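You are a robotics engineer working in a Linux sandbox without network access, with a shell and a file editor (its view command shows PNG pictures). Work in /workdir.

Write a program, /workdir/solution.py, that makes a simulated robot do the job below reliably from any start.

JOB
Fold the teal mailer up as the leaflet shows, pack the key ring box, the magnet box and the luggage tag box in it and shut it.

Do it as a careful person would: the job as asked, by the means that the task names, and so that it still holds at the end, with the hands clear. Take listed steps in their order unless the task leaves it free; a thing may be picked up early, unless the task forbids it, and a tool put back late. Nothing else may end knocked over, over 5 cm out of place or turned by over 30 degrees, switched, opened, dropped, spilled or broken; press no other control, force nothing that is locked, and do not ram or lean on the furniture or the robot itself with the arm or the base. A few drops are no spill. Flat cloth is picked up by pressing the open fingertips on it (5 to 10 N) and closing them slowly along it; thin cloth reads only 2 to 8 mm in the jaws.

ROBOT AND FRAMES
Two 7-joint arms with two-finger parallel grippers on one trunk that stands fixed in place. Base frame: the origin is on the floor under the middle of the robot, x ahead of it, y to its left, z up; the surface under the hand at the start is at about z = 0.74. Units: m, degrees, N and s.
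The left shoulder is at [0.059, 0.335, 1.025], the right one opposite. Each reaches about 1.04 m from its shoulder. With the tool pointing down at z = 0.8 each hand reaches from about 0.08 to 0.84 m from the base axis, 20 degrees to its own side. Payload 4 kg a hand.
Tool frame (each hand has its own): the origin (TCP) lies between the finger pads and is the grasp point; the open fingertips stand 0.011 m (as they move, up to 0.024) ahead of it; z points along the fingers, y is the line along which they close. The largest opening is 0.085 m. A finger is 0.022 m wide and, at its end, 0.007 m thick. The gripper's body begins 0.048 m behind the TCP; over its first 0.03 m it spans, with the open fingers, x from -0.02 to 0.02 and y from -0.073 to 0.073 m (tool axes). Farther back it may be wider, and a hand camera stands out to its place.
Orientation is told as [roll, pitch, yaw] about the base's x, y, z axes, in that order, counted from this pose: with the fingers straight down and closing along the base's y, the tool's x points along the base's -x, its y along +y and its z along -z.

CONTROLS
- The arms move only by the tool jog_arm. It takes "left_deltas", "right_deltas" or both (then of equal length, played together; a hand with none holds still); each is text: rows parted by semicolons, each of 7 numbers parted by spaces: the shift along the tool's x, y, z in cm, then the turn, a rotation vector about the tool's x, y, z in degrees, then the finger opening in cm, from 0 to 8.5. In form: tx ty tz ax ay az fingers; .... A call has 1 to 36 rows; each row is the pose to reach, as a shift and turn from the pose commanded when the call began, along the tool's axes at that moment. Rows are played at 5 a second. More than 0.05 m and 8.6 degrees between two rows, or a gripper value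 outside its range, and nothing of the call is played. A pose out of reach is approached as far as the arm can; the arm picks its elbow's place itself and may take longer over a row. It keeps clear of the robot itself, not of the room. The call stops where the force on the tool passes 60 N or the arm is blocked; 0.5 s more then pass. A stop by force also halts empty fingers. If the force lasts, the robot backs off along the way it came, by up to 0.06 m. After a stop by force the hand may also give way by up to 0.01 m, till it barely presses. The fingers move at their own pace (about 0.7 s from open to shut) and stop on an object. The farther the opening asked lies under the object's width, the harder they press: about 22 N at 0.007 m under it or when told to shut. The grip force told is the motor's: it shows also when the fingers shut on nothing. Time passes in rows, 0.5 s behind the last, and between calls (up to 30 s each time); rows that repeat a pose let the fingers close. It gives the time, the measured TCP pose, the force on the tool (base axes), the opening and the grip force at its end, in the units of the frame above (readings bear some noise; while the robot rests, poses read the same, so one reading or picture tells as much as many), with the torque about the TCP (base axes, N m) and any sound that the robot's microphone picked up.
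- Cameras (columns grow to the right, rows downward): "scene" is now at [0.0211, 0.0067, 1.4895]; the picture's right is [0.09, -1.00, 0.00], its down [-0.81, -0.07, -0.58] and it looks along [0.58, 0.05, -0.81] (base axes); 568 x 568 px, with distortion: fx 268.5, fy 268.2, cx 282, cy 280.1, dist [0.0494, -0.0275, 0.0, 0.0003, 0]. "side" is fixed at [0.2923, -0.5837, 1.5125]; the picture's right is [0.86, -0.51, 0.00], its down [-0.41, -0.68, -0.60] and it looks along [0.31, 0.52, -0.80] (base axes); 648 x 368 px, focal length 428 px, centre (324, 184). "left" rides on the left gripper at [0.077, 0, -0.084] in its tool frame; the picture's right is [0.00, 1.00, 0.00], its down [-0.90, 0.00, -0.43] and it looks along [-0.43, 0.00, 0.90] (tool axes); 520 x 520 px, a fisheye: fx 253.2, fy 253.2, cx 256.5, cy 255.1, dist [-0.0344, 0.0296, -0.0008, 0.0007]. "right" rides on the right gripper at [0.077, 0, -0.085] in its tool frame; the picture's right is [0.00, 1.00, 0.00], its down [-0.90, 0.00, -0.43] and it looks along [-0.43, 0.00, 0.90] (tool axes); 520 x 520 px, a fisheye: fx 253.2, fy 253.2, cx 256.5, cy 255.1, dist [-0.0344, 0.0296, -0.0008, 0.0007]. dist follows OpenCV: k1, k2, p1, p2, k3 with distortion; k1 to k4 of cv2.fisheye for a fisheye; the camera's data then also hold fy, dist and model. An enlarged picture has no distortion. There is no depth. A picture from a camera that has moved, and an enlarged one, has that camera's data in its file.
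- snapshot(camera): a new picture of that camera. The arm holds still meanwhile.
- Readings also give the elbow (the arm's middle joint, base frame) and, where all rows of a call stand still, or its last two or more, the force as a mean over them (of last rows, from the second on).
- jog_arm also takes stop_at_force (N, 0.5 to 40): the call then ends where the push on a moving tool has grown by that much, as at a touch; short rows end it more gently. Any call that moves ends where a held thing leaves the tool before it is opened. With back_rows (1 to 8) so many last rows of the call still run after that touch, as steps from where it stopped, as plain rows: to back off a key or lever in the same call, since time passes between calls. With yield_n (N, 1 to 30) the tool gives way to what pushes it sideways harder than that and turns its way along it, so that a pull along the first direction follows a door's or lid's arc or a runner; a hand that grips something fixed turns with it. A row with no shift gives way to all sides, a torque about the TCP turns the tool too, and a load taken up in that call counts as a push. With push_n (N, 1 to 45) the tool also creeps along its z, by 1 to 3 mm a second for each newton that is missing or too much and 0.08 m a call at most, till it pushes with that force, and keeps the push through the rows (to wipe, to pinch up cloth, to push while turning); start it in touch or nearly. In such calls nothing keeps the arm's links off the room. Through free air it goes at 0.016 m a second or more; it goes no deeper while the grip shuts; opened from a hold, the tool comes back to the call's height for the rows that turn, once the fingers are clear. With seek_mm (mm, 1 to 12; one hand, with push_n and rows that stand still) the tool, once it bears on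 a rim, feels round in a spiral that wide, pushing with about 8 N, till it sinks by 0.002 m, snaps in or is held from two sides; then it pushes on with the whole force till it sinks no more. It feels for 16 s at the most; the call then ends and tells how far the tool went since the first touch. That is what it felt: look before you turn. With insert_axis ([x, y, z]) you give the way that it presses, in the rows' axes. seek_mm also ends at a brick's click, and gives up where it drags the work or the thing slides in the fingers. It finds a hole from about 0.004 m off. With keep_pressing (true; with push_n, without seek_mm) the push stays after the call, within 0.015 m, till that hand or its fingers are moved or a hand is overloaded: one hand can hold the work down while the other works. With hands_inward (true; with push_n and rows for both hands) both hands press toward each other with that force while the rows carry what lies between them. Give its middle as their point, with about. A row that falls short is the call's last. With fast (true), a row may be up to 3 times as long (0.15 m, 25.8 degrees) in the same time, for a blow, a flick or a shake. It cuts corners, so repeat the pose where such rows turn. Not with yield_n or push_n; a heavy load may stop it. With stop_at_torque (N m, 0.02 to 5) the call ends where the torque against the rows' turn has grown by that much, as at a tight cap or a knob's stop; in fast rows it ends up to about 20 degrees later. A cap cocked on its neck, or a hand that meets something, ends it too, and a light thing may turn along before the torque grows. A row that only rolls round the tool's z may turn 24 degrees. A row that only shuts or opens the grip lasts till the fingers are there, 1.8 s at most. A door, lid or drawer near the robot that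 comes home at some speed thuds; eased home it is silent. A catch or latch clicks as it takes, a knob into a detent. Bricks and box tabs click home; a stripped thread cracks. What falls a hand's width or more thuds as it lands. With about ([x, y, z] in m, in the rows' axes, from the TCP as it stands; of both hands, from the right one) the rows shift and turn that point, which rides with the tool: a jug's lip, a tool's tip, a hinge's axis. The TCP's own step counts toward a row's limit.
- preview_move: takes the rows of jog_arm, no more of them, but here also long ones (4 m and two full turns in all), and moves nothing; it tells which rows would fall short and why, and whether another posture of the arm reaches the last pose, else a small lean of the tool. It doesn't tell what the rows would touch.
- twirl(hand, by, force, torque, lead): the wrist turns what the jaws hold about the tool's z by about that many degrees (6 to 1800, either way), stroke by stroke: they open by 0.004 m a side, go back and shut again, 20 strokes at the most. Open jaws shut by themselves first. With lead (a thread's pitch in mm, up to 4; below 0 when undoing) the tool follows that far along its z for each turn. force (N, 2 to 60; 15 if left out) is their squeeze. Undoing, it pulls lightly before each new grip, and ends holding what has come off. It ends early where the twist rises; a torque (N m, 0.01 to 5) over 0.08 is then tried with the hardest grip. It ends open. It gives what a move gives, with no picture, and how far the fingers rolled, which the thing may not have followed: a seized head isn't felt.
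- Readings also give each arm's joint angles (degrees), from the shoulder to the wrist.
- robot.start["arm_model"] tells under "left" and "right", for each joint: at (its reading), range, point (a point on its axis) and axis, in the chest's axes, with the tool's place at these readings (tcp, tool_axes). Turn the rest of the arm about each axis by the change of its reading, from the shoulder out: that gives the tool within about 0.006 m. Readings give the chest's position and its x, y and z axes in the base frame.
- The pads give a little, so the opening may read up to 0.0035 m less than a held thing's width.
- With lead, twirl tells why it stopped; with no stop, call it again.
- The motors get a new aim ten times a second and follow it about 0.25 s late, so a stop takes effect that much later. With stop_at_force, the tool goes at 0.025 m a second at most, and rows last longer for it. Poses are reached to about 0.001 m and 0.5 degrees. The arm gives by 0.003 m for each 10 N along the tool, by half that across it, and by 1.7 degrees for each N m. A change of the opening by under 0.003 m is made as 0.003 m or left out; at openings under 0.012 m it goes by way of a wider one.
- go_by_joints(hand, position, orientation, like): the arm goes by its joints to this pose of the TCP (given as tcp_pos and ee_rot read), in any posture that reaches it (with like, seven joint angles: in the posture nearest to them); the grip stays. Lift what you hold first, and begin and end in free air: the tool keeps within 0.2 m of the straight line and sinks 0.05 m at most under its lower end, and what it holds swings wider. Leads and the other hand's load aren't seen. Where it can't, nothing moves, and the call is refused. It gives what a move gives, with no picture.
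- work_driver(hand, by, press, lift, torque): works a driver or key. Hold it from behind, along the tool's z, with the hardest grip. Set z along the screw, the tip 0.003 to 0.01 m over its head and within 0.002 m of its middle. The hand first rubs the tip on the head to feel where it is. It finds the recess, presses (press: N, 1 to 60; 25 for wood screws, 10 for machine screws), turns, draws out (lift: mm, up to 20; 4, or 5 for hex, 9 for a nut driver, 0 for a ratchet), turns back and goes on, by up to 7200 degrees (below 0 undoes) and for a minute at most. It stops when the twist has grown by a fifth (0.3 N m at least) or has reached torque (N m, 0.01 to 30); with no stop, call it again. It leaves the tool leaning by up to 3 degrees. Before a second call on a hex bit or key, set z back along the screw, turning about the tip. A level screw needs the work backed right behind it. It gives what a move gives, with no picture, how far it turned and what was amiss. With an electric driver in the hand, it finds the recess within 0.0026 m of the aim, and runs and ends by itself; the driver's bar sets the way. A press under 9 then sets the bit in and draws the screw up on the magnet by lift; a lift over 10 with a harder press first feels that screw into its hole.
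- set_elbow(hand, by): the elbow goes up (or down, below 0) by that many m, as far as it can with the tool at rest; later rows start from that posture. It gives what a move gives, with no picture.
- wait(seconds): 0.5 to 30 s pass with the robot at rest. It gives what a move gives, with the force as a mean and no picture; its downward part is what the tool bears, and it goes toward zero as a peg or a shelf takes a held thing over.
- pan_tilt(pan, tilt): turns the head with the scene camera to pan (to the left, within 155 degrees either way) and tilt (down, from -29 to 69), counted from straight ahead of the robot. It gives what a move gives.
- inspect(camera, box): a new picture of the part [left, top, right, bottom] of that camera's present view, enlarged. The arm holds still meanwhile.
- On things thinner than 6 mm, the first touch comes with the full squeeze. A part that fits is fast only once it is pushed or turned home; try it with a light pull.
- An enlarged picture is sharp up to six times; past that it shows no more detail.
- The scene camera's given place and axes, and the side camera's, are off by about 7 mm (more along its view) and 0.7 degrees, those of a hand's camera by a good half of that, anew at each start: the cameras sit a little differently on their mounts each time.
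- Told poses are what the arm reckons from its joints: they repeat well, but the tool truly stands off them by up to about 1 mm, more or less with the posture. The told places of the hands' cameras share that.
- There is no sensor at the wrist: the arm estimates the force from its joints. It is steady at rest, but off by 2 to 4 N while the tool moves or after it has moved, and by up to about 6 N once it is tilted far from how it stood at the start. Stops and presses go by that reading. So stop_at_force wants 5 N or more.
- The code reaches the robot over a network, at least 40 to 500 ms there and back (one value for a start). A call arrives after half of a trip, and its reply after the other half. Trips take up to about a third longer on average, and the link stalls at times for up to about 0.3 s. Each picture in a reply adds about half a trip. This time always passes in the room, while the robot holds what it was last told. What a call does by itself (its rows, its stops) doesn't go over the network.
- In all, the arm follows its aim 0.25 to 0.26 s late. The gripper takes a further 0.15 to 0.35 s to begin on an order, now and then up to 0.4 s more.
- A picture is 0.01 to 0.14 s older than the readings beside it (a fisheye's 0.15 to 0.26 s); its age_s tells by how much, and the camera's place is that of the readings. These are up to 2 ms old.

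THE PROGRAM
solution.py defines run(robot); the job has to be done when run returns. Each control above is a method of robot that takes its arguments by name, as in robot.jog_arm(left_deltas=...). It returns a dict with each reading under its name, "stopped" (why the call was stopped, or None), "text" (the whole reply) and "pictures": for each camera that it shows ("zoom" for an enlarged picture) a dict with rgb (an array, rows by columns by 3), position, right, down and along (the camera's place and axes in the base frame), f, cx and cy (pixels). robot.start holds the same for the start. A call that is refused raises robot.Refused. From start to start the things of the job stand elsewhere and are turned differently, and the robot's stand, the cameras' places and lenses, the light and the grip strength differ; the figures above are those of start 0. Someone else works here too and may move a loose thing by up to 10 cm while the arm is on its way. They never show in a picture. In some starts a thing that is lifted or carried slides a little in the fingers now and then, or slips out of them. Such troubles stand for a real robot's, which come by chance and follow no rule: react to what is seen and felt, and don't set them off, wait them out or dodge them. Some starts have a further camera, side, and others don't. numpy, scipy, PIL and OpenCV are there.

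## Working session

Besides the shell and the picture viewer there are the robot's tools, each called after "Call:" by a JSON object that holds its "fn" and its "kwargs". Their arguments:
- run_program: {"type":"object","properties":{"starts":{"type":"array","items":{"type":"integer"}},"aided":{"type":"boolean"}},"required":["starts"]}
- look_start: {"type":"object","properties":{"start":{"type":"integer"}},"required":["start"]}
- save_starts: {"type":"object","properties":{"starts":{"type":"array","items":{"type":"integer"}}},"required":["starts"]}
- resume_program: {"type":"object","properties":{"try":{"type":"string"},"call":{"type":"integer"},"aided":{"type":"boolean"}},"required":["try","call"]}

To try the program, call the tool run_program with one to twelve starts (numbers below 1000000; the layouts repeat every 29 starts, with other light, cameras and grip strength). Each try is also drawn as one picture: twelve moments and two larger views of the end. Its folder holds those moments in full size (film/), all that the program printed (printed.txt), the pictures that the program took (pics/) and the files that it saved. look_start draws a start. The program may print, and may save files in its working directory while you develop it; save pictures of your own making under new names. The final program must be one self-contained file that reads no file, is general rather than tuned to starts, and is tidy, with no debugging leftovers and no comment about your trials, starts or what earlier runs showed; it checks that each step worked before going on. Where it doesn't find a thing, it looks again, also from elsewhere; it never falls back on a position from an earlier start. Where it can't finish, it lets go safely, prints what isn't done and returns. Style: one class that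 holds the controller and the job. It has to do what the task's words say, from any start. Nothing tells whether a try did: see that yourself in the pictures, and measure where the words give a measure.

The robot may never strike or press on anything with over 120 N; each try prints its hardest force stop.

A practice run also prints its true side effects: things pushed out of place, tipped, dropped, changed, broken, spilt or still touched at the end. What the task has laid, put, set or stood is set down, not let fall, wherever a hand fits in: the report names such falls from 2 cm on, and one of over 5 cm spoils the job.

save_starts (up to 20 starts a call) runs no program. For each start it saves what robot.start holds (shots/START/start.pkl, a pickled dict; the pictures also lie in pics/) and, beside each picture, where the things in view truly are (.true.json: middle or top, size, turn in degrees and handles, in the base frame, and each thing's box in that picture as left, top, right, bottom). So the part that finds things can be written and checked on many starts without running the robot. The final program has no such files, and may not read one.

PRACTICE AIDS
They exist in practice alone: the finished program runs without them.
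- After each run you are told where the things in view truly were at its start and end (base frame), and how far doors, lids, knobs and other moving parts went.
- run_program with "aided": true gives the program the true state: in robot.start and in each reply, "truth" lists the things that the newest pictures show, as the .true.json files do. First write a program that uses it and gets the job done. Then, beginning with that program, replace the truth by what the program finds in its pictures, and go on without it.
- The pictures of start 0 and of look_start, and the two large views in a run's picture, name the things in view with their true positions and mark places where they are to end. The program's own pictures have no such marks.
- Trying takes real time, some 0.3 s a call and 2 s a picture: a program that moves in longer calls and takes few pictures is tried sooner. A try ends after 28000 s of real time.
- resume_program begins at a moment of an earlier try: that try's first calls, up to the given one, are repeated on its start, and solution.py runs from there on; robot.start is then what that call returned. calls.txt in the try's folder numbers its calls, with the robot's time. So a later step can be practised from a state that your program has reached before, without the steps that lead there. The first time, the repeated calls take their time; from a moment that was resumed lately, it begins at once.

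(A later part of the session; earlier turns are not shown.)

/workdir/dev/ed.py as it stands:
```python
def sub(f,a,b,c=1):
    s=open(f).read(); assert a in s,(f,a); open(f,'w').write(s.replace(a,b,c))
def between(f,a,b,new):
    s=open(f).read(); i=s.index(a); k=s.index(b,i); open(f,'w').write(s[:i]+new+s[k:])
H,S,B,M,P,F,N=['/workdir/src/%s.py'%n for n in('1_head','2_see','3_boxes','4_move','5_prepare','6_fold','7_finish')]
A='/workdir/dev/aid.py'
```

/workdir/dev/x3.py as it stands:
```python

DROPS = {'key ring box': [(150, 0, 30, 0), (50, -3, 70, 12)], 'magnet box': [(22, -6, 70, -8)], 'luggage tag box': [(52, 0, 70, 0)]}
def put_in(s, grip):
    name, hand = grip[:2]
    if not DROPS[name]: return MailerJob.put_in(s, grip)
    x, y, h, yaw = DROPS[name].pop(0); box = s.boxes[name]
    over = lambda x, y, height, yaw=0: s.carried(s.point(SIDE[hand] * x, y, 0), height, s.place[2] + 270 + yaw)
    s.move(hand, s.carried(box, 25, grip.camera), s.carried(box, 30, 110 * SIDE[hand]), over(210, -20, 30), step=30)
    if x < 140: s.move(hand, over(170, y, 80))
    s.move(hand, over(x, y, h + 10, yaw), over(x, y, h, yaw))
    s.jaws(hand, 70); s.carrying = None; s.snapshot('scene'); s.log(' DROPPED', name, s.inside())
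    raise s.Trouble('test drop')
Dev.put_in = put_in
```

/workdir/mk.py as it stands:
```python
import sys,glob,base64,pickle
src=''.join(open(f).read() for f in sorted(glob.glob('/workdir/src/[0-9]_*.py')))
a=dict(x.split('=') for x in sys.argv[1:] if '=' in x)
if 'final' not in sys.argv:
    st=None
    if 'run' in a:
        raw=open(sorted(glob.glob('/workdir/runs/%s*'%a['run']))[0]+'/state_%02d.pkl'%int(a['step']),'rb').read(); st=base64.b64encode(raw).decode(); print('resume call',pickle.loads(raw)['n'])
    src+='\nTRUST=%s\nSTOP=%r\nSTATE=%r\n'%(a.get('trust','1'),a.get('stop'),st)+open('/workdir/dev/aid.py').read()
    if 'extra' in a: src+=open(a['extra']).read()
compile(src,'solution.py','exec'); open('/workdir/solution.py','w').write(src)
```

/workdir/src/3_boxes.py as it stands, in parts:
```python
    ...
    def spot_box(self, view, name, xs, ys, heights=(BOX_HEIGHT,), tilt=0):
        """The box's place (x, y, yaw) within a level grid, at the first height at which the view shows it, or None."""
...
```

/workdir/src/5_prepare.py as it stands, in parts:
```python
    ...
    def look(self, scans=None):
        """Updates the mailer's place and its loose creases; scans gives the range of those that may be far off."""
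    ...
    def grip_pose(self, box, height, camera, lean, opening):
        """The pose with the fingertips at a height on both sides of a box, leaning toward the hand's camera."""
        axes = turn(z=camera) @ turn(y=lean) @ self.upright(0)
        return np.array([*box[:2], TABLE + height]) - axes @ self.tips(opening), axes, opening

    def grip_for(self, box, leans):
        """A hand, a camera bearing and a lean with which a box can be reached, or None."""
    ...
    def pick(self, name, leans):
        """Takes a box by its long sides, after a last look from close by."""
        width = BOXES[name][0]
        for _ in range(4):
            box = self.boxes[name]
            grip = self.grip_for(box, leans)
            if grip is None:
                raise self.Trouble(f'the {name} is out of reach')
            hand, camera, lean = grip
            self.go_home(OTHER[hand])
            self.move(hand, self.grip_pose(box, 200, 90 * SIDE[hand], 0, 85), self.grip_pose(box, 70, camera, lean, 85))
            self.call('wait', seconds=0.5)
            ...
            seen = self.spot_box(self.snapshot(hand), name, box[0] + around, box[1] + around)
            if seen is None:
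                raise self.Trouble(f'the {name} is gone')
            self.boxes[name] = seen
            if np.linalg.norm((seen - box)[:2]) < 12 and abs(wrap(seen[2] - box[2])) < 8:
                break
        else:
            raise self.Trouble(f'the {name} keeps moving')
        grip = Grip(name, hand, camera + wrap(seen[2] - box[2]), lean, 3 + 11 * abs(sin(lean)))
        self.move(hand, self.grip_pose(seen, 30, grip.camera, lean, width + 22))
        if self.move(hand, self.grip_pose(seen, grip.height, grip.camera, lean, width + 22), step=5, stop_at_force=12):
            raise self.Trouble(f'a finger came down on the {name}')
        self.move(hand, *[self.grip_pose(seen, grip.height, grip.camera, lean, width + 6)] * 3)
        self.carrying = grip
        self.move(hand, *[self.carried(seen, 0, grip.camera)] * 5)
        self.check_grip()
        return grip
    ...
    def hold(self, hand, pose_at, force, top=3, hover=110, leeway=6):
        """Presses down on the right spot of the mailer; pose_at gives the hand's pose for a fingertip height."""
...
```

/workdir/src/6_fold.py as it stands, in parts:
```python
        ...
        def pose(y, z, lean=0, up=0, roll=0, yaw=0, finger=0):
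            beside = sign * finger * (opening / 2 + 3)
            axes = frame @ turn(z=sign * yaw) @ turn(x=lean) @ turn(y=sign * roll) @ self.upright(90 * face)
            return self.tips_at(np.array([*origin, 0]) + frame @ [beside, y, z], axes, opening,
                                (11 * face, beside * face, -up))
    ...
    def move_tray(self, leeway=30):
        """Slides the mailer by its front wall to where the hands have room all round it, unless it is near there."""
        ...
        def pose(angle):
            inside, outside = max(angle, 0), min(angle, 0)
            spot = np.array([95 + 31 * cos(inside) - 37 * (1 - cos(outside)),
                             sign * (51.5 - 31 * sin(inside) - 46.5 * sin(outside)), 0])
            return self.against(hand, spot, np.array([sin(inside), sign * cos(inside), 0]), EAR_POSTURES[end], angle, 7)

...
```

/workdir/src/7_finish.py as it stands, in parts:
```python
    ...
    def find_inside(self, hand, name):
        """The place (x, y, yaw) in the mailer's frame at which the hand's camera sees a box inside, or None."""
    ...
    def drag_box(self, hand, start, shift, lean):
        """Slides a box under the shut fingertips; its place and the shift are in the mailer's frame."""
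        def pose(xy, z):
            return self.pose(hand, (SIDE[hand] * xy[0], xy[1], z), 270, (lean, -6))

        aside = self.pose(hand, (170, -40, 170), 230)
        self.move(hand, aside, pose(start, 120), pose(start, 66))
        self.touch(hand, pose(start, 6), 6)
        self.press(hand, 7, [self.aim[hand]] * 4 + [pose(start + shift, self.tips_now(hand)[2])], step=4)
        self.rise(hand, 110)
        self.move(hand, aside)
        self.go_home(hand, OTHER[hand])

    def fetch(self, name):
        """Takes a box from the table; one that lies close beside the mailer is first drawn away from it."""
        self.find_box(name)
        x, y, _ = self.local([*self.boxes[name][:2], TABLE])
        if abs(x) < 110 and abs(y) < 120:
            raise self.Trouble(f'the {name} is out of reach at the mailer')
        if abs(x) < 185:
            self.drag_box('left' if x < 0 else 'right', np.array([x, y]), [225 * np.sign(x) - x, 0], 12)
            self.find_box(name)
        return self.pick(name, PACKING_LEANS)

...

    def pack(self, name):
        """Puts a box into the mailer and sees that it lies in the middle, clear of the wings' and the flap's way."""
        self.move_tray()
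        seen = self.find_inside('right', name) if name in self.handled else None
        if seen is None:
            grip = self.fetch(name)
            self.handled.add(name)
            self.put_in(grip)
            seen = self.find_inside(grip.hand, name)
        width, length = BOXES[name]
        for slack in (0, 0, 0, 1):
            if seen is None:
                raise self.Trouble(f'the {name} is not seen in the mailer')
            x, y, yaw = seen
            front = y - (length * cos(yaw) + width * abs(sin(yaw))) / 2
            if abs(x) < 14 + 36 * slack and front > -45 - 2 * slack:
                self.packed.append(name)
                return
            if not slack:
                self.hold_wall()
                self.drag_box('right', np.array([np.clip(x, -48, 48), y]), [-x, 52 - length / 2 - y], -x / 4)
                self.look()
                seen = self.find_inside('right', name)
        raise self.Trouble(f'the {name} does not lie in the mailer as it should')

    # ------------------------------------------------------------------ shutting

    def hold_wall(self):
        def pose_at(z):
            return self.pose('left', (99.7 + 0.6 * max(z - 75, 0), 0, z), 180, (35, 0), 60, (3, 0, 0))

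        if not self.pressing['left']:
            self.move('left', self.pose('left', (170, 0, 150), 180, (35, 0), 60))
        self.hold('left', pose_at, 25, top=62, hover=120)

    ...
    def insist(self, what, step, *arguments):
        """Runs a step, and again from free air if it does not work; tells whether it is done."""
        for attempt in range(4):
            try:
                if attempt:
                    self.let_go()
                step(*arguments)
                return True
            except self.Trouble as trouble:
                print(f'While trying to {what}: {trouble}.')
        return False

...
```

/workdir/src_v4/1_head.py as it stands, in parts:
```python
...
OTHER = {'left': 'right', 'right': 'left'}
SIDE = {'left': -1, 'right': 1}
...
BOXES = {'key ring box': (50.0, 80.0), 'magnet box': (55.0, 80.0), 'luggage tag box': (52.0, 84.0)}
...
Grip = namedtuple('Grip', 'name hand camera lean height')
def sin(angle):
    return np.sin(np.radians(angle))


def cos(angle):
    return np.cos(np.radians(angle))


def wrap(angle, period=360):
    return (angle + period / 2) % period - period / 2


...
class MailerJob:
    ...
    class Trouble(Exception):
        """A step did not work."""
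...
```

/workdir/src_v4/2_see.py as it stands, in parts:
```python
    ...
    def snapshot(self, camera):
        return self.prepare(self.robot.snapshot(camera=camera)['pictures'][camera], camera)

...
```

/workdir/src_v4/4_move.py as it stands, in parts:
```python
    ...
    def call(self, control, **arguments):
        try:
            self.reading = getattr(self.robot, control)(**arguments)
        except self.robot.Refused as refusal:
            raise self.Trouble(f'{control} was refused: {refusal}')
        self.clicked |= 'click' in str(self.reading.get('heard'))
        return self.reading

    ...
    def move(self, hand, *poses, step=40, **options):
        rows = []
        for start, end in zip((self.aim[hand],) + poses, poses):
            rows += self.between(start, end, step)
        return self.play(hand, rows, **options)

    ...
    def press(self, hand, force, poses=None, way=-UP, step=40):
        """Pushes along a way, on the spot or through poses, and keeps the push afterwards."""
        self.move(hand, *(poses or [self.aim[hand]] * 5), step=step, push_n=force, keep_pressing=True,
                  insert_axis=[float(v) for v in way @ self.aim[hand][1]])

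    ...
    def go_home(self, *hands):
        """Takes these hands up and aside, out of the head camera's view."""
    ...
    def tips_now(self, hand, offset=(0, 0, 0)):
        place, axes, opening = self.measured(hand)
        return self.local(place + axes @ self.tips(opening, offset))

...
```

View /workdir/runs/055_start8/film.png

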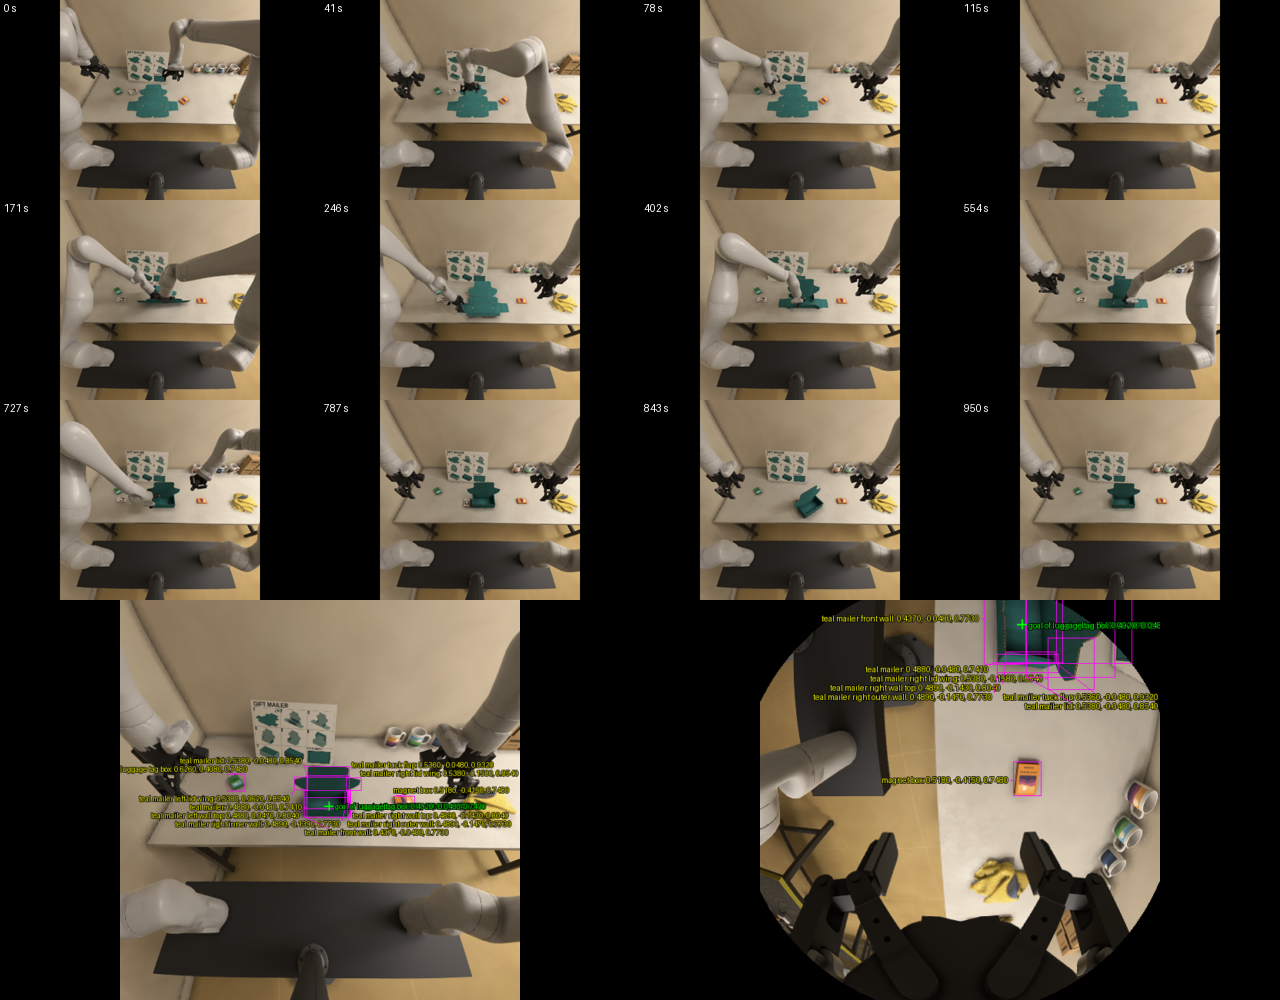

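```bash
cd /workdir; awk '/box 359 krb/,/look 390/' runs/055_start8/log.txt | cut -c1-170
```

```text
 box 359 krb scene [489. 102.  90.] z 0.748 tilt 0 err [0.8 1.  0.5] m 0.84
   360 jog left tip [-169.9  -39.9  169.3] F [-0.7 -0.5 -0.1] w 0.0 q [  3  30 -38  96  20  61  92]  
   361 jog left tip [-151.6   -0.8   66.2] F [-0.2 -1.2  0.8] w 0.0 q [ -6  41 -42 108  35  33 125]  
   362 jog left tip [-152.    -0.6   17.4] F [-2.2  0.7  8.1] w 0.0 q [ -2  45 -36 109  40  26 121] stopped in row 27 (left hand): the force on the tool changed by as muc
   363 jog left tip [-221.6    0.2   17.2] F [-0.4 -4.8  6.3] w 0.0 q [-13  44 -38 114  42  24 127]  
   364 jog left tip [-223.2   -0.6  123.8] F [ 0.1  0.1 -0.5] w 0.0 q [-23  36 -53 108  30  41 135]  
   365 jog left tip [-171.5  -39.5  170.2] F [ 0.  -0.7 -1. ] w 0.0 q [  2  30 -40  96  21  62  91]  
   366 jog left tip [-171.   -39.9  236.2] F [-0.6 -0.2 -0.8] w 0.0 q [  0  26 -42  88  18  72  94]  
   367 go_ left tip [-391.5 -135.7  315.9] F [-1.4 -1.2 -0.2] w 0.0 q [-25  -2 -22 102  -1  80  93]  
 box 368 krb scene [487. 173.  88.] z 0.748 tilt 0 err [0.9 0.5 0.1] m 0.84
   369 jog left tip [-221.9   -0.7  188.9] F [-0.7  0.1 -0.7] w 85.3 q [  3  29 -26  92  14  63  50]  
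   370 jog left tip [-222.7   -1.3  102.4] F [-0.3 -0.7 -0.8] w 85.3 q [14 38 -9 92  5 59  0]  
   371 jog left tip [-222.4   -1.    69.9] F [ 0.   0.  -0.8] w 85.3 q [ 16  42  -4  91   0  57 -17]  
 box 373 krb left [487. 173.  88.] z 0.748 tilt 0 err [-1.   0.6 -0.6] m 0.90
   374 jog left tip [-221.9   -3.    30.1] F [-0.2  0.8 -1.5] w 72.4 q [ 16  45  -4  93   0  52 -16]  
   375 jog left tip [-222.4   -2.8    5.1] F [-1.5 -0.2  0.4] w 72.4 q [ 16  48  -4  94   0  49 -16]  
   376 jog left tip [-222.4   -3.1    5.7] F [-1.4 -0.9 -0.8] w 56.4 q [ 16  47  -4  93   0  49 -16]  
   377 jog left tip [-222.5   -3.4    4.4] F [-1.2 -0.8 -0.8] w 49.3 q [ 16  47  -4  93   0  49 -16]  
   378 jog left tip [-223.4   -3.6   32.6] F [-0.4 -1.1 -0.2] w 49.3 q [ 16  44 -13  94  18  53  18]  
   379 jog left tip [-220.5   -4.2   34.9] F [-0.7 -2.5 -0.9] w 49.3 q [ 12  42 -24 104  39  44  58]  
   380 jog left tip [-210.3  -19.2   35.4] F [ 0.1 -0.4 -1. ] w 49.3 q [  0  40 -38 115  57  34 102]  
   381 jog left tip [-170.4   -2.4   84.9] F [-0.9  0.7 -2. ] w 49.3 q [  0  39 -44 106  48  45 108]  
   382 jog left tip [-50.3  -2.8  73.9] F [ 0.4 -1.9 -1.6] w 49.3 q [ 20  46 -38  90  45  54  91]  
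   383 jog left tip [-50.2  -3.7  79. ] F [ 0.2 -1.8 -1.4] w 70.4 q [ 20  46 -38  90  45  54  91]  
 DROPPED key ring box {'krb': [-57, 108, 8, -24, 0], 'mb': [292, -119, 8, 53, 0], 'ltb': [-300, 463, 8, 1, 0]}
!! TROUBLE 384 While trying to pack the key ring box: test drop.
   385 jog left tip [-47.2 -15.5 147.3] F [-0.7 -0.1 -1.3] w 70.4 q [ 19  41 -42  87  40  62  94]  
   386 jog left tip [-47.8 -15.7 243.5] F [ 1.  -0.6 -1. ] w 70.4 q [ 17  36 -46  78  36  75 100]  
   387 go_ left tip [-391.7 -136.1  323.1] F [-0.7 -1.1 -0.3] w 70.4 q [-24  -2 -21 102  -1  80  94]  
 look 390 x3 [ 437. -110.  -53.] err [ 0.4 -0.6 -0.2] q 0.63 {} tilt 0 | bw=91 fw=89 lbe=90 lfe=89 liw=85 low=90 lwt=94 rbe=90 rfe=89 riw=85 row=90 rwt=94
```

```bash
cd /workdir; PYTHONPATH=dev python3 - <<'E'
from ed import *
between(P,"        width = BOXES[name][0]\n        for _ in range(4):","        grip = Grip(name",'''        box, width = self.boxes[name], BOXES[name][0]
        reach = self.grip_for(box, leans)
        if reach is None:
            raise self.Trouble(f'the {name} is out of reach')
        hand, camera, lean = reach
        self.go_home(OTHER[hand])
        self.move(hand, self.grip_pose(box, 200, 90 * SIDE[hand], 0, 85), self.grip_pose(box, 70, camera, lean, 85))
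        self.call('wait', seconds=0.5)
        around = np.arange(-60.0, 60, 2)
        seen = self.spot_box(self.snapshot(hand), name, box[0] + around, box[1] + around)
        if seen is None or np.linalg.norm((seen - box)[:2]) > 25 or abs(wrap(seen[2] - box[2])) > 12:
            raise self.Trouble(f'the {name} is no longer where it was')
        self.boxes[name] = seen
''')
sub(P,"np.arange(-60.0, 60, 2)","np.arange(-100.0, 100, 2)")
sub(N,'''        if abs(x) < 185:
            self.drag_box('left' if x < 0 else 'right', np.array([x, y]), [225 * np.sign(x) - x, 0], 12)
''','''        if abs(x) < 280:
            self.drag_box('left' if x < 0 else 'right', np.array([x, y]), [310 * np.sign(x) - x, 0], 12)
''')
sub(N,"for attempt in range(4):","for attempt in range(5):")
E
python3 mk.py run=054_start8 step=22 trust=0 extra=dev/x3.py
```

```text
resume call 333
```

Call:
{"fn": "resume_program", "kwargs": {"try": "054_start8", "call": 333, "aided": true}}

```text
start 8: the program ran to its end; ended at 947 s after 122 calls; force stops 0; side effects: gift keyring was dropped, not set down; key ring box was let fall 7 cm into its place; picture: runs/056_start8/film.png
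truly, at the start (base frame, m): teal mailer middle [0.459, 0.048, 0.741], turned -89.0 degrees; key ring box middle [0.623, 0.255, 0.748], turned -148.0 degrees; teal mailer inside top [0.463, 0.048, 0.743], turned -89.0 degrees; magnet box middle [0.521, -0.246, 0.748], turned -138.0 degrees; luggage tag box middle [0.626, 0.408, 0.748], turned 128.0 degrees; teal mailer right back ear middle [0.543, -0.068, 0.741], turned to 0.0 degrees (shut 90.0, open 0.0); teal mailer right wall top middle [0.462, -0.117, 0.741], turned to -0.0 degrees (shut 90.0, open 0.0); teal mailer right outer wall middle [0.461, -0.082, 0.741], turned to -0.0 degrees (shut 90.0, open 0.0); teal mailer right inner wall middle [0.463, -0.151, 0.741], turned to -0.0 degrees (shut 90.0, open 0.0); teal mailer right lid wing middle [0.625, -0.059, 0.741], turned to 0.0 degrees (shut 90.0, open 0.0); teal mailer back wall middle [0.542, 0.049, 0.741], turned to -0.0 degrees (shut 90.0, open 0.0); teal mailer right front ear middle [0.38, -0.071, 0.741], turned to -0.0 degrees (shut 90.0, open 0.0); teal mailer lid middle [0.623, 0.051, 0.741], turned to -0.0 degrees (shut 90.0, open 0.0); teal mailer front wall middle [0.376, 0.046, 0.741], turned to 0.0 degrees (shut 90.0, open 0.0); teal mailer left inner wall middle [0.455, 0.247, 0.741], turned to -0.0 degrees (shut 90.0, open 0.0); teal mailer tuck flap middle [0.701, 0.052, 0.741], turned to -0.0 degrees (shut 90.0, open 0.0)
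truly, at the end (base frame, m): teal mailer middle [0.473, -0.114, 0.741], turned -96.0 degrees; key ring box middle [0.478, -0.05, 0.751], turned 84.0 degrees; teal mailer inside top [0.477, -0.115, 0.743], turned -96.0 degrees; magnet box middle [0.518, -0.415, 0.748], turned 180.0 degrees; luggage tag box middle [0.626, 0.408, 0.748], turned 128.0 degrees; teal mailer right lid wing middle [0.513, -0.229, 0.854], turned to 0.2 degrees (shut 90.0, open 0.0); teal mailer tuck flap middle [0.526, -0.12, 0.932], turned to 1.1 degrees (shut 90.0, open 0.0); teal mailer right wall top middle [0.463, -0.209, 0.804], turned to 94.0 degrees (shut 90.0, open 0.0); teal mailer right outer wall middle [0.462, -0.212, 0.773], turned to 89.6 degrees (shut 90.0, open 0.0); teal mailer right inner wall middle [0.463, -0.205, 0.773], turned to 85.3 degrees (shut 90.0, open 0.0); teal mailer lid middle [0.525, -0.12, 0.854], turned to -0.6 degrees (shut 90.0, open 0.0); teal mailer front wall middle [0.422, -0.108, 0.773], turned to 90.1 degrees (shut 90.0, open 0.0); teal mailer back wall middle [0.525, -0.12, 0.773], turned to 89.8 degrees (shut 90.0, open 0.0); teal mailer left lid wing middle [0.537, -0.01, 0.854], turned to 0.5 degrees (shut 90.0, open 0.0); teal mailer left wall top middle [0.484, -0.019, 0.804], turned to 93.4 degrees (shut 90.0, open 0.0)
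truly, parts that move: teal mailer right back ear turns from 90 (shut) to 0 (open) degrees: 0 at the start, 0 to 0 on the way, 0 at the end; teal mailer right wall top turns from 90 (shut) to 0 (open) degrees: -0 at the start, -0 to 94.1 on the way, 94 at the end; teal mailer right outer wall turns from 90 (shut) to 0 (open) degrees: -0 at the start, -0 to 89.6 on the way, 89.6 at the end; teal mailer right inner wall turns from 90 (shut) to 0 (open) degrees: -0 at the start, -0 to 85.3 on the way, 85.3 at the end; teal mailer right lid wing turns from 90 (shut) to 0 (open) degrees: 0 at the start, 0 to 0.2 on the way, 0.2 at the end; teal mailer back wall turns from 90 (shut) to 0 (open) degrees: -0 at the start, -0 to 89.8 on the way, 89.8 at the end; teal mailer right front ear turns from 90 (shut) to 0 (open) degrees: -0 at the start, -0 to -0 on the way, -0 at the end; teal mailer lid turns from 90 (shut) to 0 (open) degrees: -0 at the start, -1 to 0.4 on the way, -0.6 at the end
gave up 22
```

```bash
cd /workdir; cut -c1-150 runs/056_start8/log.txt | grep -v "^   [0-9]* \(jog\|go_\)" | sed 's/| .*//' | head -90
```

```text
== 22 pack the key ring box (call 333)
 look 334 x1 [492.  -49.  -88.9] err [1.3 0.5 0.1] q 0.96 {} tilt 0 
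 box 335 krb scene [ 518.  344. -180.] z 0.748 tilt 0 err [1.3 0.2 0.3] m 0.83
 box 339 krb left [ 518.  344. -180.] z 0.748 tilt 0 err [ 0.3  1.4 -0.3] m 0.90
 DROPPED key ring box {'krb': [-150, 0, 8, -1, 0], 'mb': [366, 20, 8, 89, 0], 'ltb': [-455, 142, 8, 37, 0]}
!! TROUBLE 348 While trying to pack the key ring box: test drop.
 look 352 x1 [492.  -49.  -88.9] err [1.4 0.4 0.1] q 0.96 {} tilt 0 
!! BOX 358 krb right [489. 101.  90.] z 0.748 tilt 0 err None m 0.34
 found inside krb None true [-150, 0, 8, -1, 0]
 box 359 krb scene [489. 101.  90.] z 0.748 tilt 0 err [0.9 1.1 1.8] m 0.83
 box 369 krb scene [485. 258.  95.] z 0.748 tilt 0 err [ 1.2 -0.3 -0.2] m 0.84
 box 374 krb left [485. 258.  95.] z 0.748 tilt 0 err [ 1.  -0.4  0.2] m 0.89
 DROPPED key ring box {'krb': [-50, -3, 11, 11, 0], 'mb': [366, 19, 8, 89, 0], 'ltb': [-454, 143, 8, 37, 0]}
!! TROUBLE 385 While trying to pack the key ring box: test drop.
 look 389 x1 [492.  -49.  -88.9] err [1.6 0.4 0.1] q 0.96 {} tilt 0 
 box 395 krb right [488.   1. 102.] z 0.751 tilt 0 err [ 0.3 -1.7 -1. ] m 0.83
 found inside krb [-49.2  -4.2   9.8] true [-50, -3, 11, 11, 0]
 look 398 x1 [492. -49. -89.] err [1.4 0.5 0.2] q 0.95 {} tilt 0 
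!! TROUBLE 400 While trying to pack the key ring box: the left hand met nothing where it should.
 look 406 x3 [ 473. -115.  -93.] err [ 2.2  0.1 -0. ] q 0.84 {} tilt 0 
 look 408 x1 [ 473. -115.  -93.] err [ 2.1  0.2 -0.2] q 0.86 {} tilt 0 
 look 415 x1 [490. -50. -90.] err [ 1.7  0.4 -0. ] q 0.93 {} tilt 0 
 box 421 krb right [487.  14.  90.] z 0.751 tilt 0 err [ 0.4 -1.  -0.9] m 0.84
 found inside krb [-63.7  -3.4  -1.1] true [-64, -3, 11, 0, 0]
 look 424 x1 [490. -50. -90.] err [1.5 0.4 0.1] q 0.95 {} tilt 0 
!! TROUBLE 426 While trying to pack the key ring box: the left hand met nothing where it should.
 look 432 x3 [ 471. -110.  -95.] err [ 2.3  0.5 -0.2] q 0.96 {} tilt 0 
 look 434 x1 [ 471. -110.  -95.] err [ 2.3  0.4 -0.2] q 0.94 {} tilt 0 
 look 441 x1 [490. -51. -90.] err [1.6 0.8 0.2] q 0.96 {} tilt 0 
 box 447 krb right [488.  12.  90.] z 0.751 tilt 0 err [-0.  -1.3 -1.1] m 0.85
 found inside krb [-62.3  -2.3  -1.5] true [-63, -2, 11, 0, 0]
 look 450 x1 [490. -51. -90.] err [1.5 0.8 0.2] q 0.96 {} tilt 0 
!! TROUBLE 452 While trying to pack the key ring box: the left hand met nothing where it should.
!! GAVE UP pack the key ring box
END bw=90 fw=90 lbe=89 lfe=90 liw=86 low=90 lwt=93 riw=85 row=90 rwt=94 {'krb': [-64, -2, 11, 0, 0], 'mb': [295, 76, 8, -84, 0], 'ltb': [-535, 98, 8, 
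```

```bash
cd /workdir; PYTHONPATH=dev python3 - <<'E'
from ed import *
sub(N,'''                self.hold_wall()
                self.drag_box('right',''','''                self.drag_box('right',''')
E
sed -i "s/\[(150, 0, 30, 0), (50, -3, 70, 12)\]/[(50, -3, 70, 12)]/" dev/x3.py; python3 mk.py run=054_start8 step=22 trust=0 extra=dev/x3.py stop=fold
```

```text
resume call 333
```

Call:
{"fn": "resume_program", "kwargs": {"try": "054_start8", "call": 333, "aided": true}}

```text
start 8: the program ran to its end; ended at 1358 s after 308 calls; force stops 0; side effects: gift keyring was dropped, not set down; gift magnets was dropped, not set down; key ring box was let fall 7 cm into its place; magnet box was let fall 6 cm into its place; picture: runs/057_start8/film.png
truly, at the start (base frame, m): teal mailer middle [0.459, 0.048, 0.741], turned -89.0 degrees; key ring box middle [0.623, 0.255, 0.748], turned -148.0 degrees; teal mailer inside top [0.463, 0.048, 0.743], turned -89.0 degrees; magnet box middle [0.521, -0.246, 0.748], turned -138.0 degrees; luggage tag box middle [0.626, 0.408, 0.748], turned 128.0 degrees; teal mailer right back ear middle [0.543, -0.068, 0.741], turned to 0.0 degrees (shut 90.0, open 0.0); teal mailer right wall top middle [0.462, -0.117, 0.741], turned to -0.0 degrees (shut 90.0, open 0.0); teal mailer right outer wall middle [0.461, -0.082, 0.741], turned to -0.0 degrees (shut 90.0, open 0.0); teal mailer right inner wall middle [0.463, -0.151, 0.741], turned to -0.0 degrees (shut 90.0, open 0.0); teal mailer right lid wing middle [0.625, -0.059, 0.741], turned to 0.0 degrees (shut 90.0, open 0.0); teal mailer back wall middle [0.542, 0.049, 0.741], turned to -0.0 degrees (shut 90.0, open 0.0); teal mailer right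 front ear middle [0.38, -0.071, 0.741], turned to -0.0 degrees (shut 90.0, open 0.0); teal mailer lid middle [0.623, 0.051, 0.741], turned to -0.0 degrees (shut 90.0, open 0.0); teal mailer front wall middle [0.376, 0.046, 0.741], turned to 0.0 degrees (shut 90.0, open 0.0); teal mailer left inner wall middle [0.455, 0.247, 0.741], turned to -0.0 degrees (shut 90.0, open 0.0); teal mailer tuck flap middle [0.701, 0.052, 0.741], turned to -0.0 degrees (shut 90.0, open 0.0)
truly, at the end (base frame, m): teal mailer middle [0.55, -0.008, 0.741], turned -92.0 degrees; key ring box middle [0.559, 0.04, 0.751], turned 95.0 degrees; teal mailer inside top [0.554, -0.008, 0.743], turned -92.0 degrees; magnet box middle [0.546, -0.021, 0.759], turned -101.0 degrees; luggage tag box middle [0.626, 0.408, 0.748], turned 128.0 degrees; teal mailer right lid wing middle [0.598, -0.12, 0.854], turned to 0.2 degrees (shut 90.0, open 0.0); teal mailer right wall top middle [0.547, -0.103, 0.804], turned to 94.1 degrees (shut 90.0, open 0.0); teal mailer left lid wing middle [0.607, 0.1, 0.854], turned to 0.2 degrees (shut 90.0, open 0.0); teal mailer left wall top middle [0.554, 0.087, 0.804], turned to 94.0 degrees (shut 90.0, open 0.0); teal mailer right outer wall middle [0.547, -0.106, 0.773], turned to 89.6 degrees (shut 90.0, open 0.0); teal mailer right inner wall middle [0.547, -0.099, 0.773], turned to 85.3 degrees (shut 90.0, open 0.0); teal mailer tuck flap middle [0.603, -0.01, 0.932], turned to 1.0 degrees (shut 90.0, open 0.0); teal mailer left outer wall middle [0.554, 0.091, 0.773], turned to 89.6 degrees (shut 90.0, open 0.0); teal mailer left inner wall middle [0.554, 0.084, 0.773], turned to 85.3 degrees (shut 90.0, open 0.0)
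truly, parts that move: teal mailer right back ear turns from 90 (shut) to 0 (open) degrees: 0 at the start, 0 to 0 on the way, 0 at the end; teal mailer right wall top turns from 90 (shut) to 0 (open) degrees: -0 at the start, -0 to 94.1 on the way, 94.1 at the end; teal mailer right outer wall turns from 90 (shut) to 0 (open) degrees: -0 at the start, -0 to 89.6 on the way, 89.6 at the end; teal mailer right inner wall turns from 90 (shut) to 0 (open) degrees: -0 at the start, -0 to 85.3 on the way, 85.3 at the end; teal mailer right lid wing turns from 90 (shut) to 0 (open) degrees: 0 at the start, 0 to 0.2 on the way, 0.2 at the end; teal mailer back wall turns from 90 (shut) to 0 (open) degrees: -0 at the start, -0 to 89.6 on the way, 89.6 at the end; teal mailer right front ear turns from 90 (shut) to 0 (open) degrees: -0 at the start, -0 to -0 on the way, -0 at the end; teal mailer lid turns from 90 (shut) to 0 (open) degrees: -0 at the start, -0.1 to 0.4 on the way, -0 at the end
gave up 23
```

```bash
cd /workdir; cut -c1-150 runs/057_start8/log.txt | grep -v "^   [0-9]* \(jog\|go_\)" | sed 's/| .*//' | head -90
```

```text
== 22 pack the key ring box (call 333)
 look 334 x1 [492.  -49.  -88.9] err [1.3 0.5 0.1] q 0.96 {} tilt 0 
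 box 335 krb scene [ 518.  344. -180.] z 0.748 tilt 0 err [1.3 0.2 0.2] m 0.83
 box 339 krb left [ 518.  344. -180.] z 0.748 tilt 0 err [ 0.3  1.3 -0.2] m 0.89
 DROPPED key ring box {'krb': [-51, -3, 11, 11, 0], 'mb': [366, 20, 8, 89, 0], 'ltb': [-455, 142, 8, 37, 0]}
!! TROUBLE 349 While trying to pack the key ring box: test drop.
 look 353 x1 [492.  -49.  -88.9] err [1.4 0.4 0.1] q 0.96 {} tilt 0 
 box 359 krb right [488.   2. 102.] z 0.751 tilt 0 err [ 0.1 -1.4 -1.5] m 0.84
 found inside krb [-50.6  -3.9   9.3] true [-51, -3, 11, 11, 0]
 look 367 x1 [497.  -54.  -88.3] err [ 0.8  0.2 -0.1] q 0.96 {} tilt 0 
 box 373 krb right [493.  -8. 102.] z 0.751 tilt 0 err [ 0.3 -1.4 -1. ] m 0.84
 found inside krb [-46.1  -2.9   9.2] true [-46, -3, 11, 10, 0]
 look 381 x1 [501. -61. -88.] err [ 0.9  0.3 -0.4] q 0.96 {} tilt 0 
 box 387 krb right [500. -22. 101.] z 0.751 tilt 0 err [ 0.3 -1.3 -0.5] m 0.86
 found inside krb [-39.2  -0.2   8.7] true [-39, 0, 11, 9, 0]
 look 395 x1 [505. -67. -89.] err [0.8 0.3 0.5] q 0.96 {} tilt 0 
 box 401 krb right [505. -32. 102.] z 0.751 tilt 0 err [-0.  -1.  -0.8] m 0.86
 found inside krb [-35.2   0.2   9.6] true [-35, 1, 11, 11, 0]
 inside {'krb': [-35, 1, 11, 11, 0], 'mb': [348, 7, 8, 89, 0], 'ltb': [-473, 129, 8, 37, 0]}
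== 23 pack the magnet box (call 401)
 look 402 x1 [505. -67. -89.] err [0.9 0.2 0.6] q 0.95 {} tilt 0 
 box 403 mb scene [ 518. -415.  180.] z 0.748 tilt 0 err [ 1.8  2.4 -1.2] m 0.94
 box 406 mb right [ 518. -415.  180.] z 0.748 tilt 0 err [ 0.5 -0.5 -0.5] m 0.97
 DROPPED magnet box {'krb': [-36, 1, 11, 11, 0], 'mb': [23, -5, 19, -8, 19], 'ltb': [-473, 132, 8, 37, 0]}
!! TROUBLE 415 While trying to pack the magnet box: test drop.
 look 419 x1 [504. -68. -89.] err [1.6 1.1 0.6] q 0.94 {} tilt 0 
 box 425 mb right [499. -91. -97.] z 0.759 tilt 19 err [-3.5 -2.9  2.3] m 0.85
 found inside mb [ 25.5 -10.9  -6.2] true [23, -5, 19, -8, 19]
 look 433 x1 [525. -46. -90.] err [1.2 1.  0.4] q 0.95 {} tilt 0 
 box 439 mb right [519. -68. -98.] z 0.759 tilt 19 err [-3.  -2.4  1.6] m 0.86
 found inside mb [ 23.8 -10.3  -6.9] true [22, -6, 19, -8, 19]
 look 447 x1 [546. -26. -91.] err [1.1 0.5 0.4] q 0.95 {} tilt 0 
 box 453 mb right [ 541.  -47. -100.] z 0.759 tilt 19 err [-4.  -3.   2.2] m 0.87
 found inside mb [22.8 -9.9 -7.3] true [21, -5, 19, -9, 19]
 look 461 x1 [567.  -7. -91.] err [ 1.3  0.7 -0.3] q 0.94 {} tilt 0 
 box 467 mb right [ 562.  -26. -101.] z 0.759 tilt 19 err [-3.3 -3.3  2.1] m 0.88
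 found inside mb [21.7 -9.2 -7.7] true [19, -5, 19, -10, 19]
!! TROUBLE 467 While trying to pack the magnet box: the magnet box does not lie in the mailer as it should.
 look 468 x1 [567.  -7. -91.] err [ 1.3  0.6 -0.3] q 0.94 {} tilt 0 
 look 470 x1 [567.   -7.  -91.2] err [ 1.5  0.4 -0. ] q 0.94 {} tilt 0 
 look 477 x1 [490. -50. -90.] err [1.2 0.5 0. ] q 0.97 {} tilt 0 
 box 483 mb right [485. -70. -99.] z 0.759 tilt 18 err [-3.1 -3.2  1.7] m 0.87
 found inside mb [22.3 -9.5 -7.4] true [20, -5, 19, -9, 18]
 look 491 x1 [511.  -31.  -90.9] err [0.5 0.9 0.1] q 0.96 {} tilt 0 
!! BOX 497 mb right [ 506.  -49. -101.] z 0.759 tilt 18 err [-3.9 -3.2  2.6] m 0.87
 found inside mb [20.7 -9.1 -7.8] true [18, -5, 19, -10, 18]
 look 505 x1 [531.  -15.  -92.2] err [ 0.9  0.8 -0. ] q 0.96 {} tilt 0 
!! BOX 511 mb right [ 527.  -32. -103.] z 0.759 tilt 18 err [-4.1 -3.   2. ] m 0.86
 found inside mb [19.3 -8.6 -9.1] true [17, -3, 19, -11, 18]
 look 519 x1 [551.    1.  -93.1] err [1.1 0.1 0.1] q 0.97 {} tilt 0 
 box 525 mb right [ 547.  -15. -104.] z 0.759 tilt 18 err [-3.8 -3.   1.7] m 0.87
 found inside mb [18.3 -8.1 -9.5] true [16, -3, 19, -11, 18]
!! TROUBLE 525 While trying to pack the magnet box: the magnet box does not lie in the mailer as it should.
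 look 526 x1 [551.    1.  -93.1] err [1.1 0.1 0.1] q 0.97 {} tilt 0 
 look 528 x1 [551.    1.  -93.1] err [ 1.4 -0.1  0.1] q 0.97 {} tilt 0 
 look 535 x1 [490. -50. -90.] err [1.  0.5 0.1] q 0.97 {} tilt 0 
 box 541 mb right [ 486.  -67. -100.] z 0.759 tilt 18 err [-3.2 -3.5  1.8] m 0.88
 found inside mb [19.5 -8.7 -8.3] true [17, -4, 19, -10, 18]
 look 549 x1 [509.  -33.  -90.8] err [0.9 0.8 0.1] q 0.96 {} tilt 0 
 box 555 mb right [ 505.  -49. -101.] z 0.759 tilt 18 err [-4.  -2.8  2. ] m 0.87
 found inside mb [18.5 -8.8 -8.5] true [16, -4, 19, -10, 18]
 look 563 x1 [530.  -17.  -91.9] err [1.1 0.5 0.3] q 0.97 {} tilt 0 
!! BOX 569 mb right [ 526.  -32. -102.] z 0.759 tilt 18 err [-4.1 -3.5  2.1] m 0.88
 found inside mb [18.  -8.7 -8.4] true [15, -4, 19, -10, 18]
 look 577 x1 [550.   -2.  -92.3] err [ 1.2  0.6 -0. ] q 0.97 {} tilt 0 
 box 583 mb right [ 546.  -17. -102.] z 0.759 tilt 18 err [-4.1 -2.6  1.5] m 0.87
 found inside mb [17.1 -8.8 -8.3] true [15, -3, 19, -10, 18]
!! TROUBLE 583 While trying to pack the magnet box: the magnet box does not lie in the mailer as it should.
 look 584 x1 [550.   -2.  -92.3] err [ 1.2  0.6 -0.1] q 0.97 {} tilt 0 
 look 586 x1 [550.   -2.  -92.3] err [ 1.4  0.4 -0.1] q 0.95 {} tilt 0 
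 look 593 x1 [490. -51. -90.] err [0.9 0.8 0. ] q 0.97 {} tilt 0 
 box 599 mb right [ 486.  -66. -100.] z 0.759 tilt 18 err [-3.8 -3.1  2. ] m 0.87
 found inside mb [17.4 -9.  -8.1] true [15, -4, 19, -10, 18]
 look 607 x1 [510.  -35.  -90.3] err [ 0.9  0.3 -0.1] q 0.96 {} tilt 0 
!! BOX 613 mb right [ 506.  -49. -100.] z 0.759 tilt 18 err [-3.9 -3.6  1.7] m 0.88
 found inside mb [17.  -8.9 -7.9] true [14, -4, 19, -10, 18]
 look 621 x1 [530.  -21.  -90.9] err [1.3 0.4 0.3] q 0.96 {} tilt 0 
 box 627 mb right [ 526.  -35. -100.] z 0.759 tilt 17 err [-3.6 -2.7  1.6] m 0.88
 found inside mb [16.1 -8.8 -7.8] true [14, -4, 19, -9, 17]
 look 635 x1 [550.  -8. -92.] err [ 1.   0.8 -0. ] q 0.96 {} tilt 0 
 box 641 mb right [ 546.  -21. -101.] z 0.759 tilt 17 err [-4.3 -2.5  1.1] m 0.88
 found inside mb [14.9 -9.  -8.1] true [13, -4, 19, -9, 17]
!! TROUBLE 641 While trying to pack the magnet box: the magnet box does not lie in the mailer as it should.
!! GAVE UP pack the magnet box
END bw=90 fw=90 lbe=89 liw=85 low=90 lwt=94 riw=85 row=90 rwt=94 {'krb': [-48, 7, 11, 7, 0], 'mb': [13, -4, 19, -9, 17], 'ltb': [-418, 61, 8, 40, 0]} 
```

```bash
cd /workdir; awk '/box 359 krb/,/look 381/' runs/057_start8/log.txt | cut -c1-120 | grep -v look; awk '/box 425 mb/,/look 433/' runs/057_start8/log.txt | cut -c1-120
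```

```text
 box 359 krb right [488.   2. 102.] z 0.751 tilt 0 err [ 0.1 -1.4 -1.5] m 0.84
 found inside krb [-50.6  -3.9   9.3] true [-51, -3, 11, 11, 0]
   360 jog right tip [-47.8  -2.9  66.5] F [ 0.  -0.1  0.1] w 0.0 q [  9  44 -38  98  32  36 120]  
   361 jog right tip [-47.3  -3.5  20.4] F [-0.6 -0.4 -0.3] w 0.0 q [ 11  48 -34 100  36  30 118] stopped in row 27 (rig
   362 jog right tip [ 2.9 12.6 12.6] F [-1.7  0.8  0. ] w 0.0 q [  4  48 -35 102  37  28 123]  
   363 jog right tip [  0.9  11.4 120.1] F [ 0.2 -0.2 -2.1] w 0.0 q [ -2  40 -46  97  30  44 128]  
   364 jog right tip [170.3 -39.8 170.6] F [-0.6  2.1 -1.1] w 0.0 q [-11  26 -38 102  18  59 108]  
   365 jog right tip [169.9 -39.9 237.4] F [-0.4  1.1 -1. ] w 0.0 q [-13  21 -40  94  14  70 112]  
   366 go_ right tip [ 288.5 -149.8  315.4] F [-0.5  0.5 -1.5] w 0.0 q [-26  -2 -23 102  -1  80  94]  
   368 jog right tip [ -0.9   9.7 150.1] F [ 0.6  0.1 -0.5] w 85.3 q [ 12  37 -37  92  35  54 120]  
   371 jog right tip [169.8 -39.9 170.1] F [-1.2  0.3  0.7] w 85.3 q [-10  26 -34 102  17  56 110]  
   372 jog right tip [169.9 -39.7 248.5] F [-1.7  1.3 -1.3] w 85.3 q [-12  21 -36  94  13  69 114]  
   373 go_ right tip [ 282.4 -156.3  328.7] F [0.4 0.5 0.2] w 85.3 q [-27  -2 -24 102  -1  80  94]  
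 box 373 krb right [493.  -8. 102.] z 0.751 tilt 0 err [ 0.3 -1.4 -1. ] m 0.84
 found inside krb [-46.1  -2.9   9.2] true [-46, -3, 11, 10, 0]
   374 jog right tip [-45.8  -2.4  66.7] F [-0.9  0.  -1. ] w 0.0 q [  9  44 -37  97  32  37 122]  
   375 jog right tip [-45.7  -2.4  20.6] F [-0.2  1.1  0.9] w 0.0 q [ 12  48 -33  99  35  31 119] stopped in row 26 (rig
   376 jog right tip [ 0.5 11.8 18.3] F [-1.5  0.7  3.3] w 0.0 q [  4  48 -35 101  36  31 124]  
   377 jog right tip [  0.5  11.3 126.1] F [-0.5  0.1 -1.9] w 0.0 q [ -1  39 -45  96  28  46 130]  
   378 jog right tip [170.1 -40.5 170.2] F [-0.7 -0.3 -1.4] w 0.0 q [-12  26 -37 101  18  58 110]  
   379 jog right tip [169.7 -39.8 235.8] F [-0.8  0.5 -1.7] w 0.0 q [-13  22 -38  94  14  69 113]  
   380 go_ right tip [ 281.3 -155.6  315.9] F [ 1.   0.6 -0.4] w 0.0 q [-27  -2 -23 102  -1  80  94]  
 box 425 mb right [499. -91. -97.] z 0.759 tilt 19 err [-3.5 -2.9  2.3] m 0.85
 found inside mb [ 25.5 -10.9  -6.2] true [23, -5, 19, -8, 19]
   426 jog right tip [ 25.5 -10.8  66. ] F [-0.9  0.3 -1. ] w 0.0 q [ 14  43 -33  95  40  53 116]  
   427 jog right tip [ 25.6 -10.3  29.4] F [-1.1  0.6  0.3] w 0.0 q [ 15  46 -30  97  42  48 113] stopped in row 21 (rig
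   428 jog right tip [ 1.2 11.3 29.5] F [-4.8 -2.5  6.5] w 0.0 q [ 17  49 -31  90  42  52 115]  
   429 jog right tip [  0.5  11.6 134.9] F [-0.3  1.2 -0.6] w 0.0 q [ 14  41 -36  84  35  65 122]  
   430 jog right tip [169.2 -39.6 169.6] F [ 0.   0.5 -1. ] w 0.0 q [-12  26 -34 100  17  59 113]  
   431 jog right tip [170.2 -40.4 235. ] F [-0.6  0.6 -3. ] w 0.0 q [-13  22 -36  93  14  70 116]  
   432 go_ right tip [ 268.8 -163.   315.8] F [-0.8  0.  -1.6] w 0.0 q [-28  -2 -24 102  -1  80  94]  
 look 433 x1 [525. -46. -90.] err [1.2 1.  0.4] q 0.95 {} tilt 0 | bw=90 fw=89 lbe=89 liw=85 low=90 lwt=94 riw=85 row=90
```

```bash
cd /workdir; PYTHONPATH=dev python3 - <<'E'
from ed import *
sub(N,'''        self.press(hand, 7, [self.aim[hand]] * 4 + [pose(start + shift, self.tips_now(hand)[2])], step=4)
''','''        self.press(hand, 10, [self.aim[hand]] * 10)
        self.press(hand, 10, [pose(start + shift, self.tips_now(hand)[2])], step=4)
''')
between(N,"    def pack(self","    # ------------------------------------------------------------------ shutting",'''    def centre_box(self, name, x, y):
        """Slides a box inside to the middle of the back wall while the other hand holds the mailer down."""
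        hand = 'left' if x < 0 else 'right'
        other = OTHER[hand]
        self.move(other, self.pose(other, (190, -40, 170), 230, (25, 0)))
        self.hold(other, lambda z: self.pose(other, (91 + 0.6 * max(z - 75, 0), -20, z), 270, (35, 0)), 25, 68, 120)
        self.drag_box(hand, np.array([np.clip(x, -48, 48), y]), [-x, 52 - BOXES[name][1] / 2 - y], -abs(x) / 4)
        self.look()

    def pack(self, name):
        """Puts a box into the mailer and sees that it lies in the middle, clear of the wings' and the flap's way."""
        self.move_tray()
        seen = self.find_inside('right', name) if name in self.handled else None
        if seen is None:
            grip = self.fetch(name)
            self.handled.add(name)
            self.put_in(grip)
            seen = self.find_inside(grip.hand, name)
        width, length = BOXES[name]
        for last in (False, False, False, True):
            if seen is None:
                raise self.Trouble(f'the {name} is not seen in the mailer')
            x, y, yaw = seen
            front = y - (length * cos(yaw) + width * abs(sin(yaw))) / 2
            if abs(x) < (58 if last else 14) and front > (-47 if last else -45):
                self.packed.append(name)
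                return
            if not last:
                self.centre_box(name, x, y)
                seen = self.find_inside('right', name)
        raise self.Trouble(f'the {name} does not lie in the mailer as it should')

''')
E
python3 mk.py run=054_start8 step=22 trust=0 extra=dev/x3.py stop=fold
```

```text
resume call 333
```

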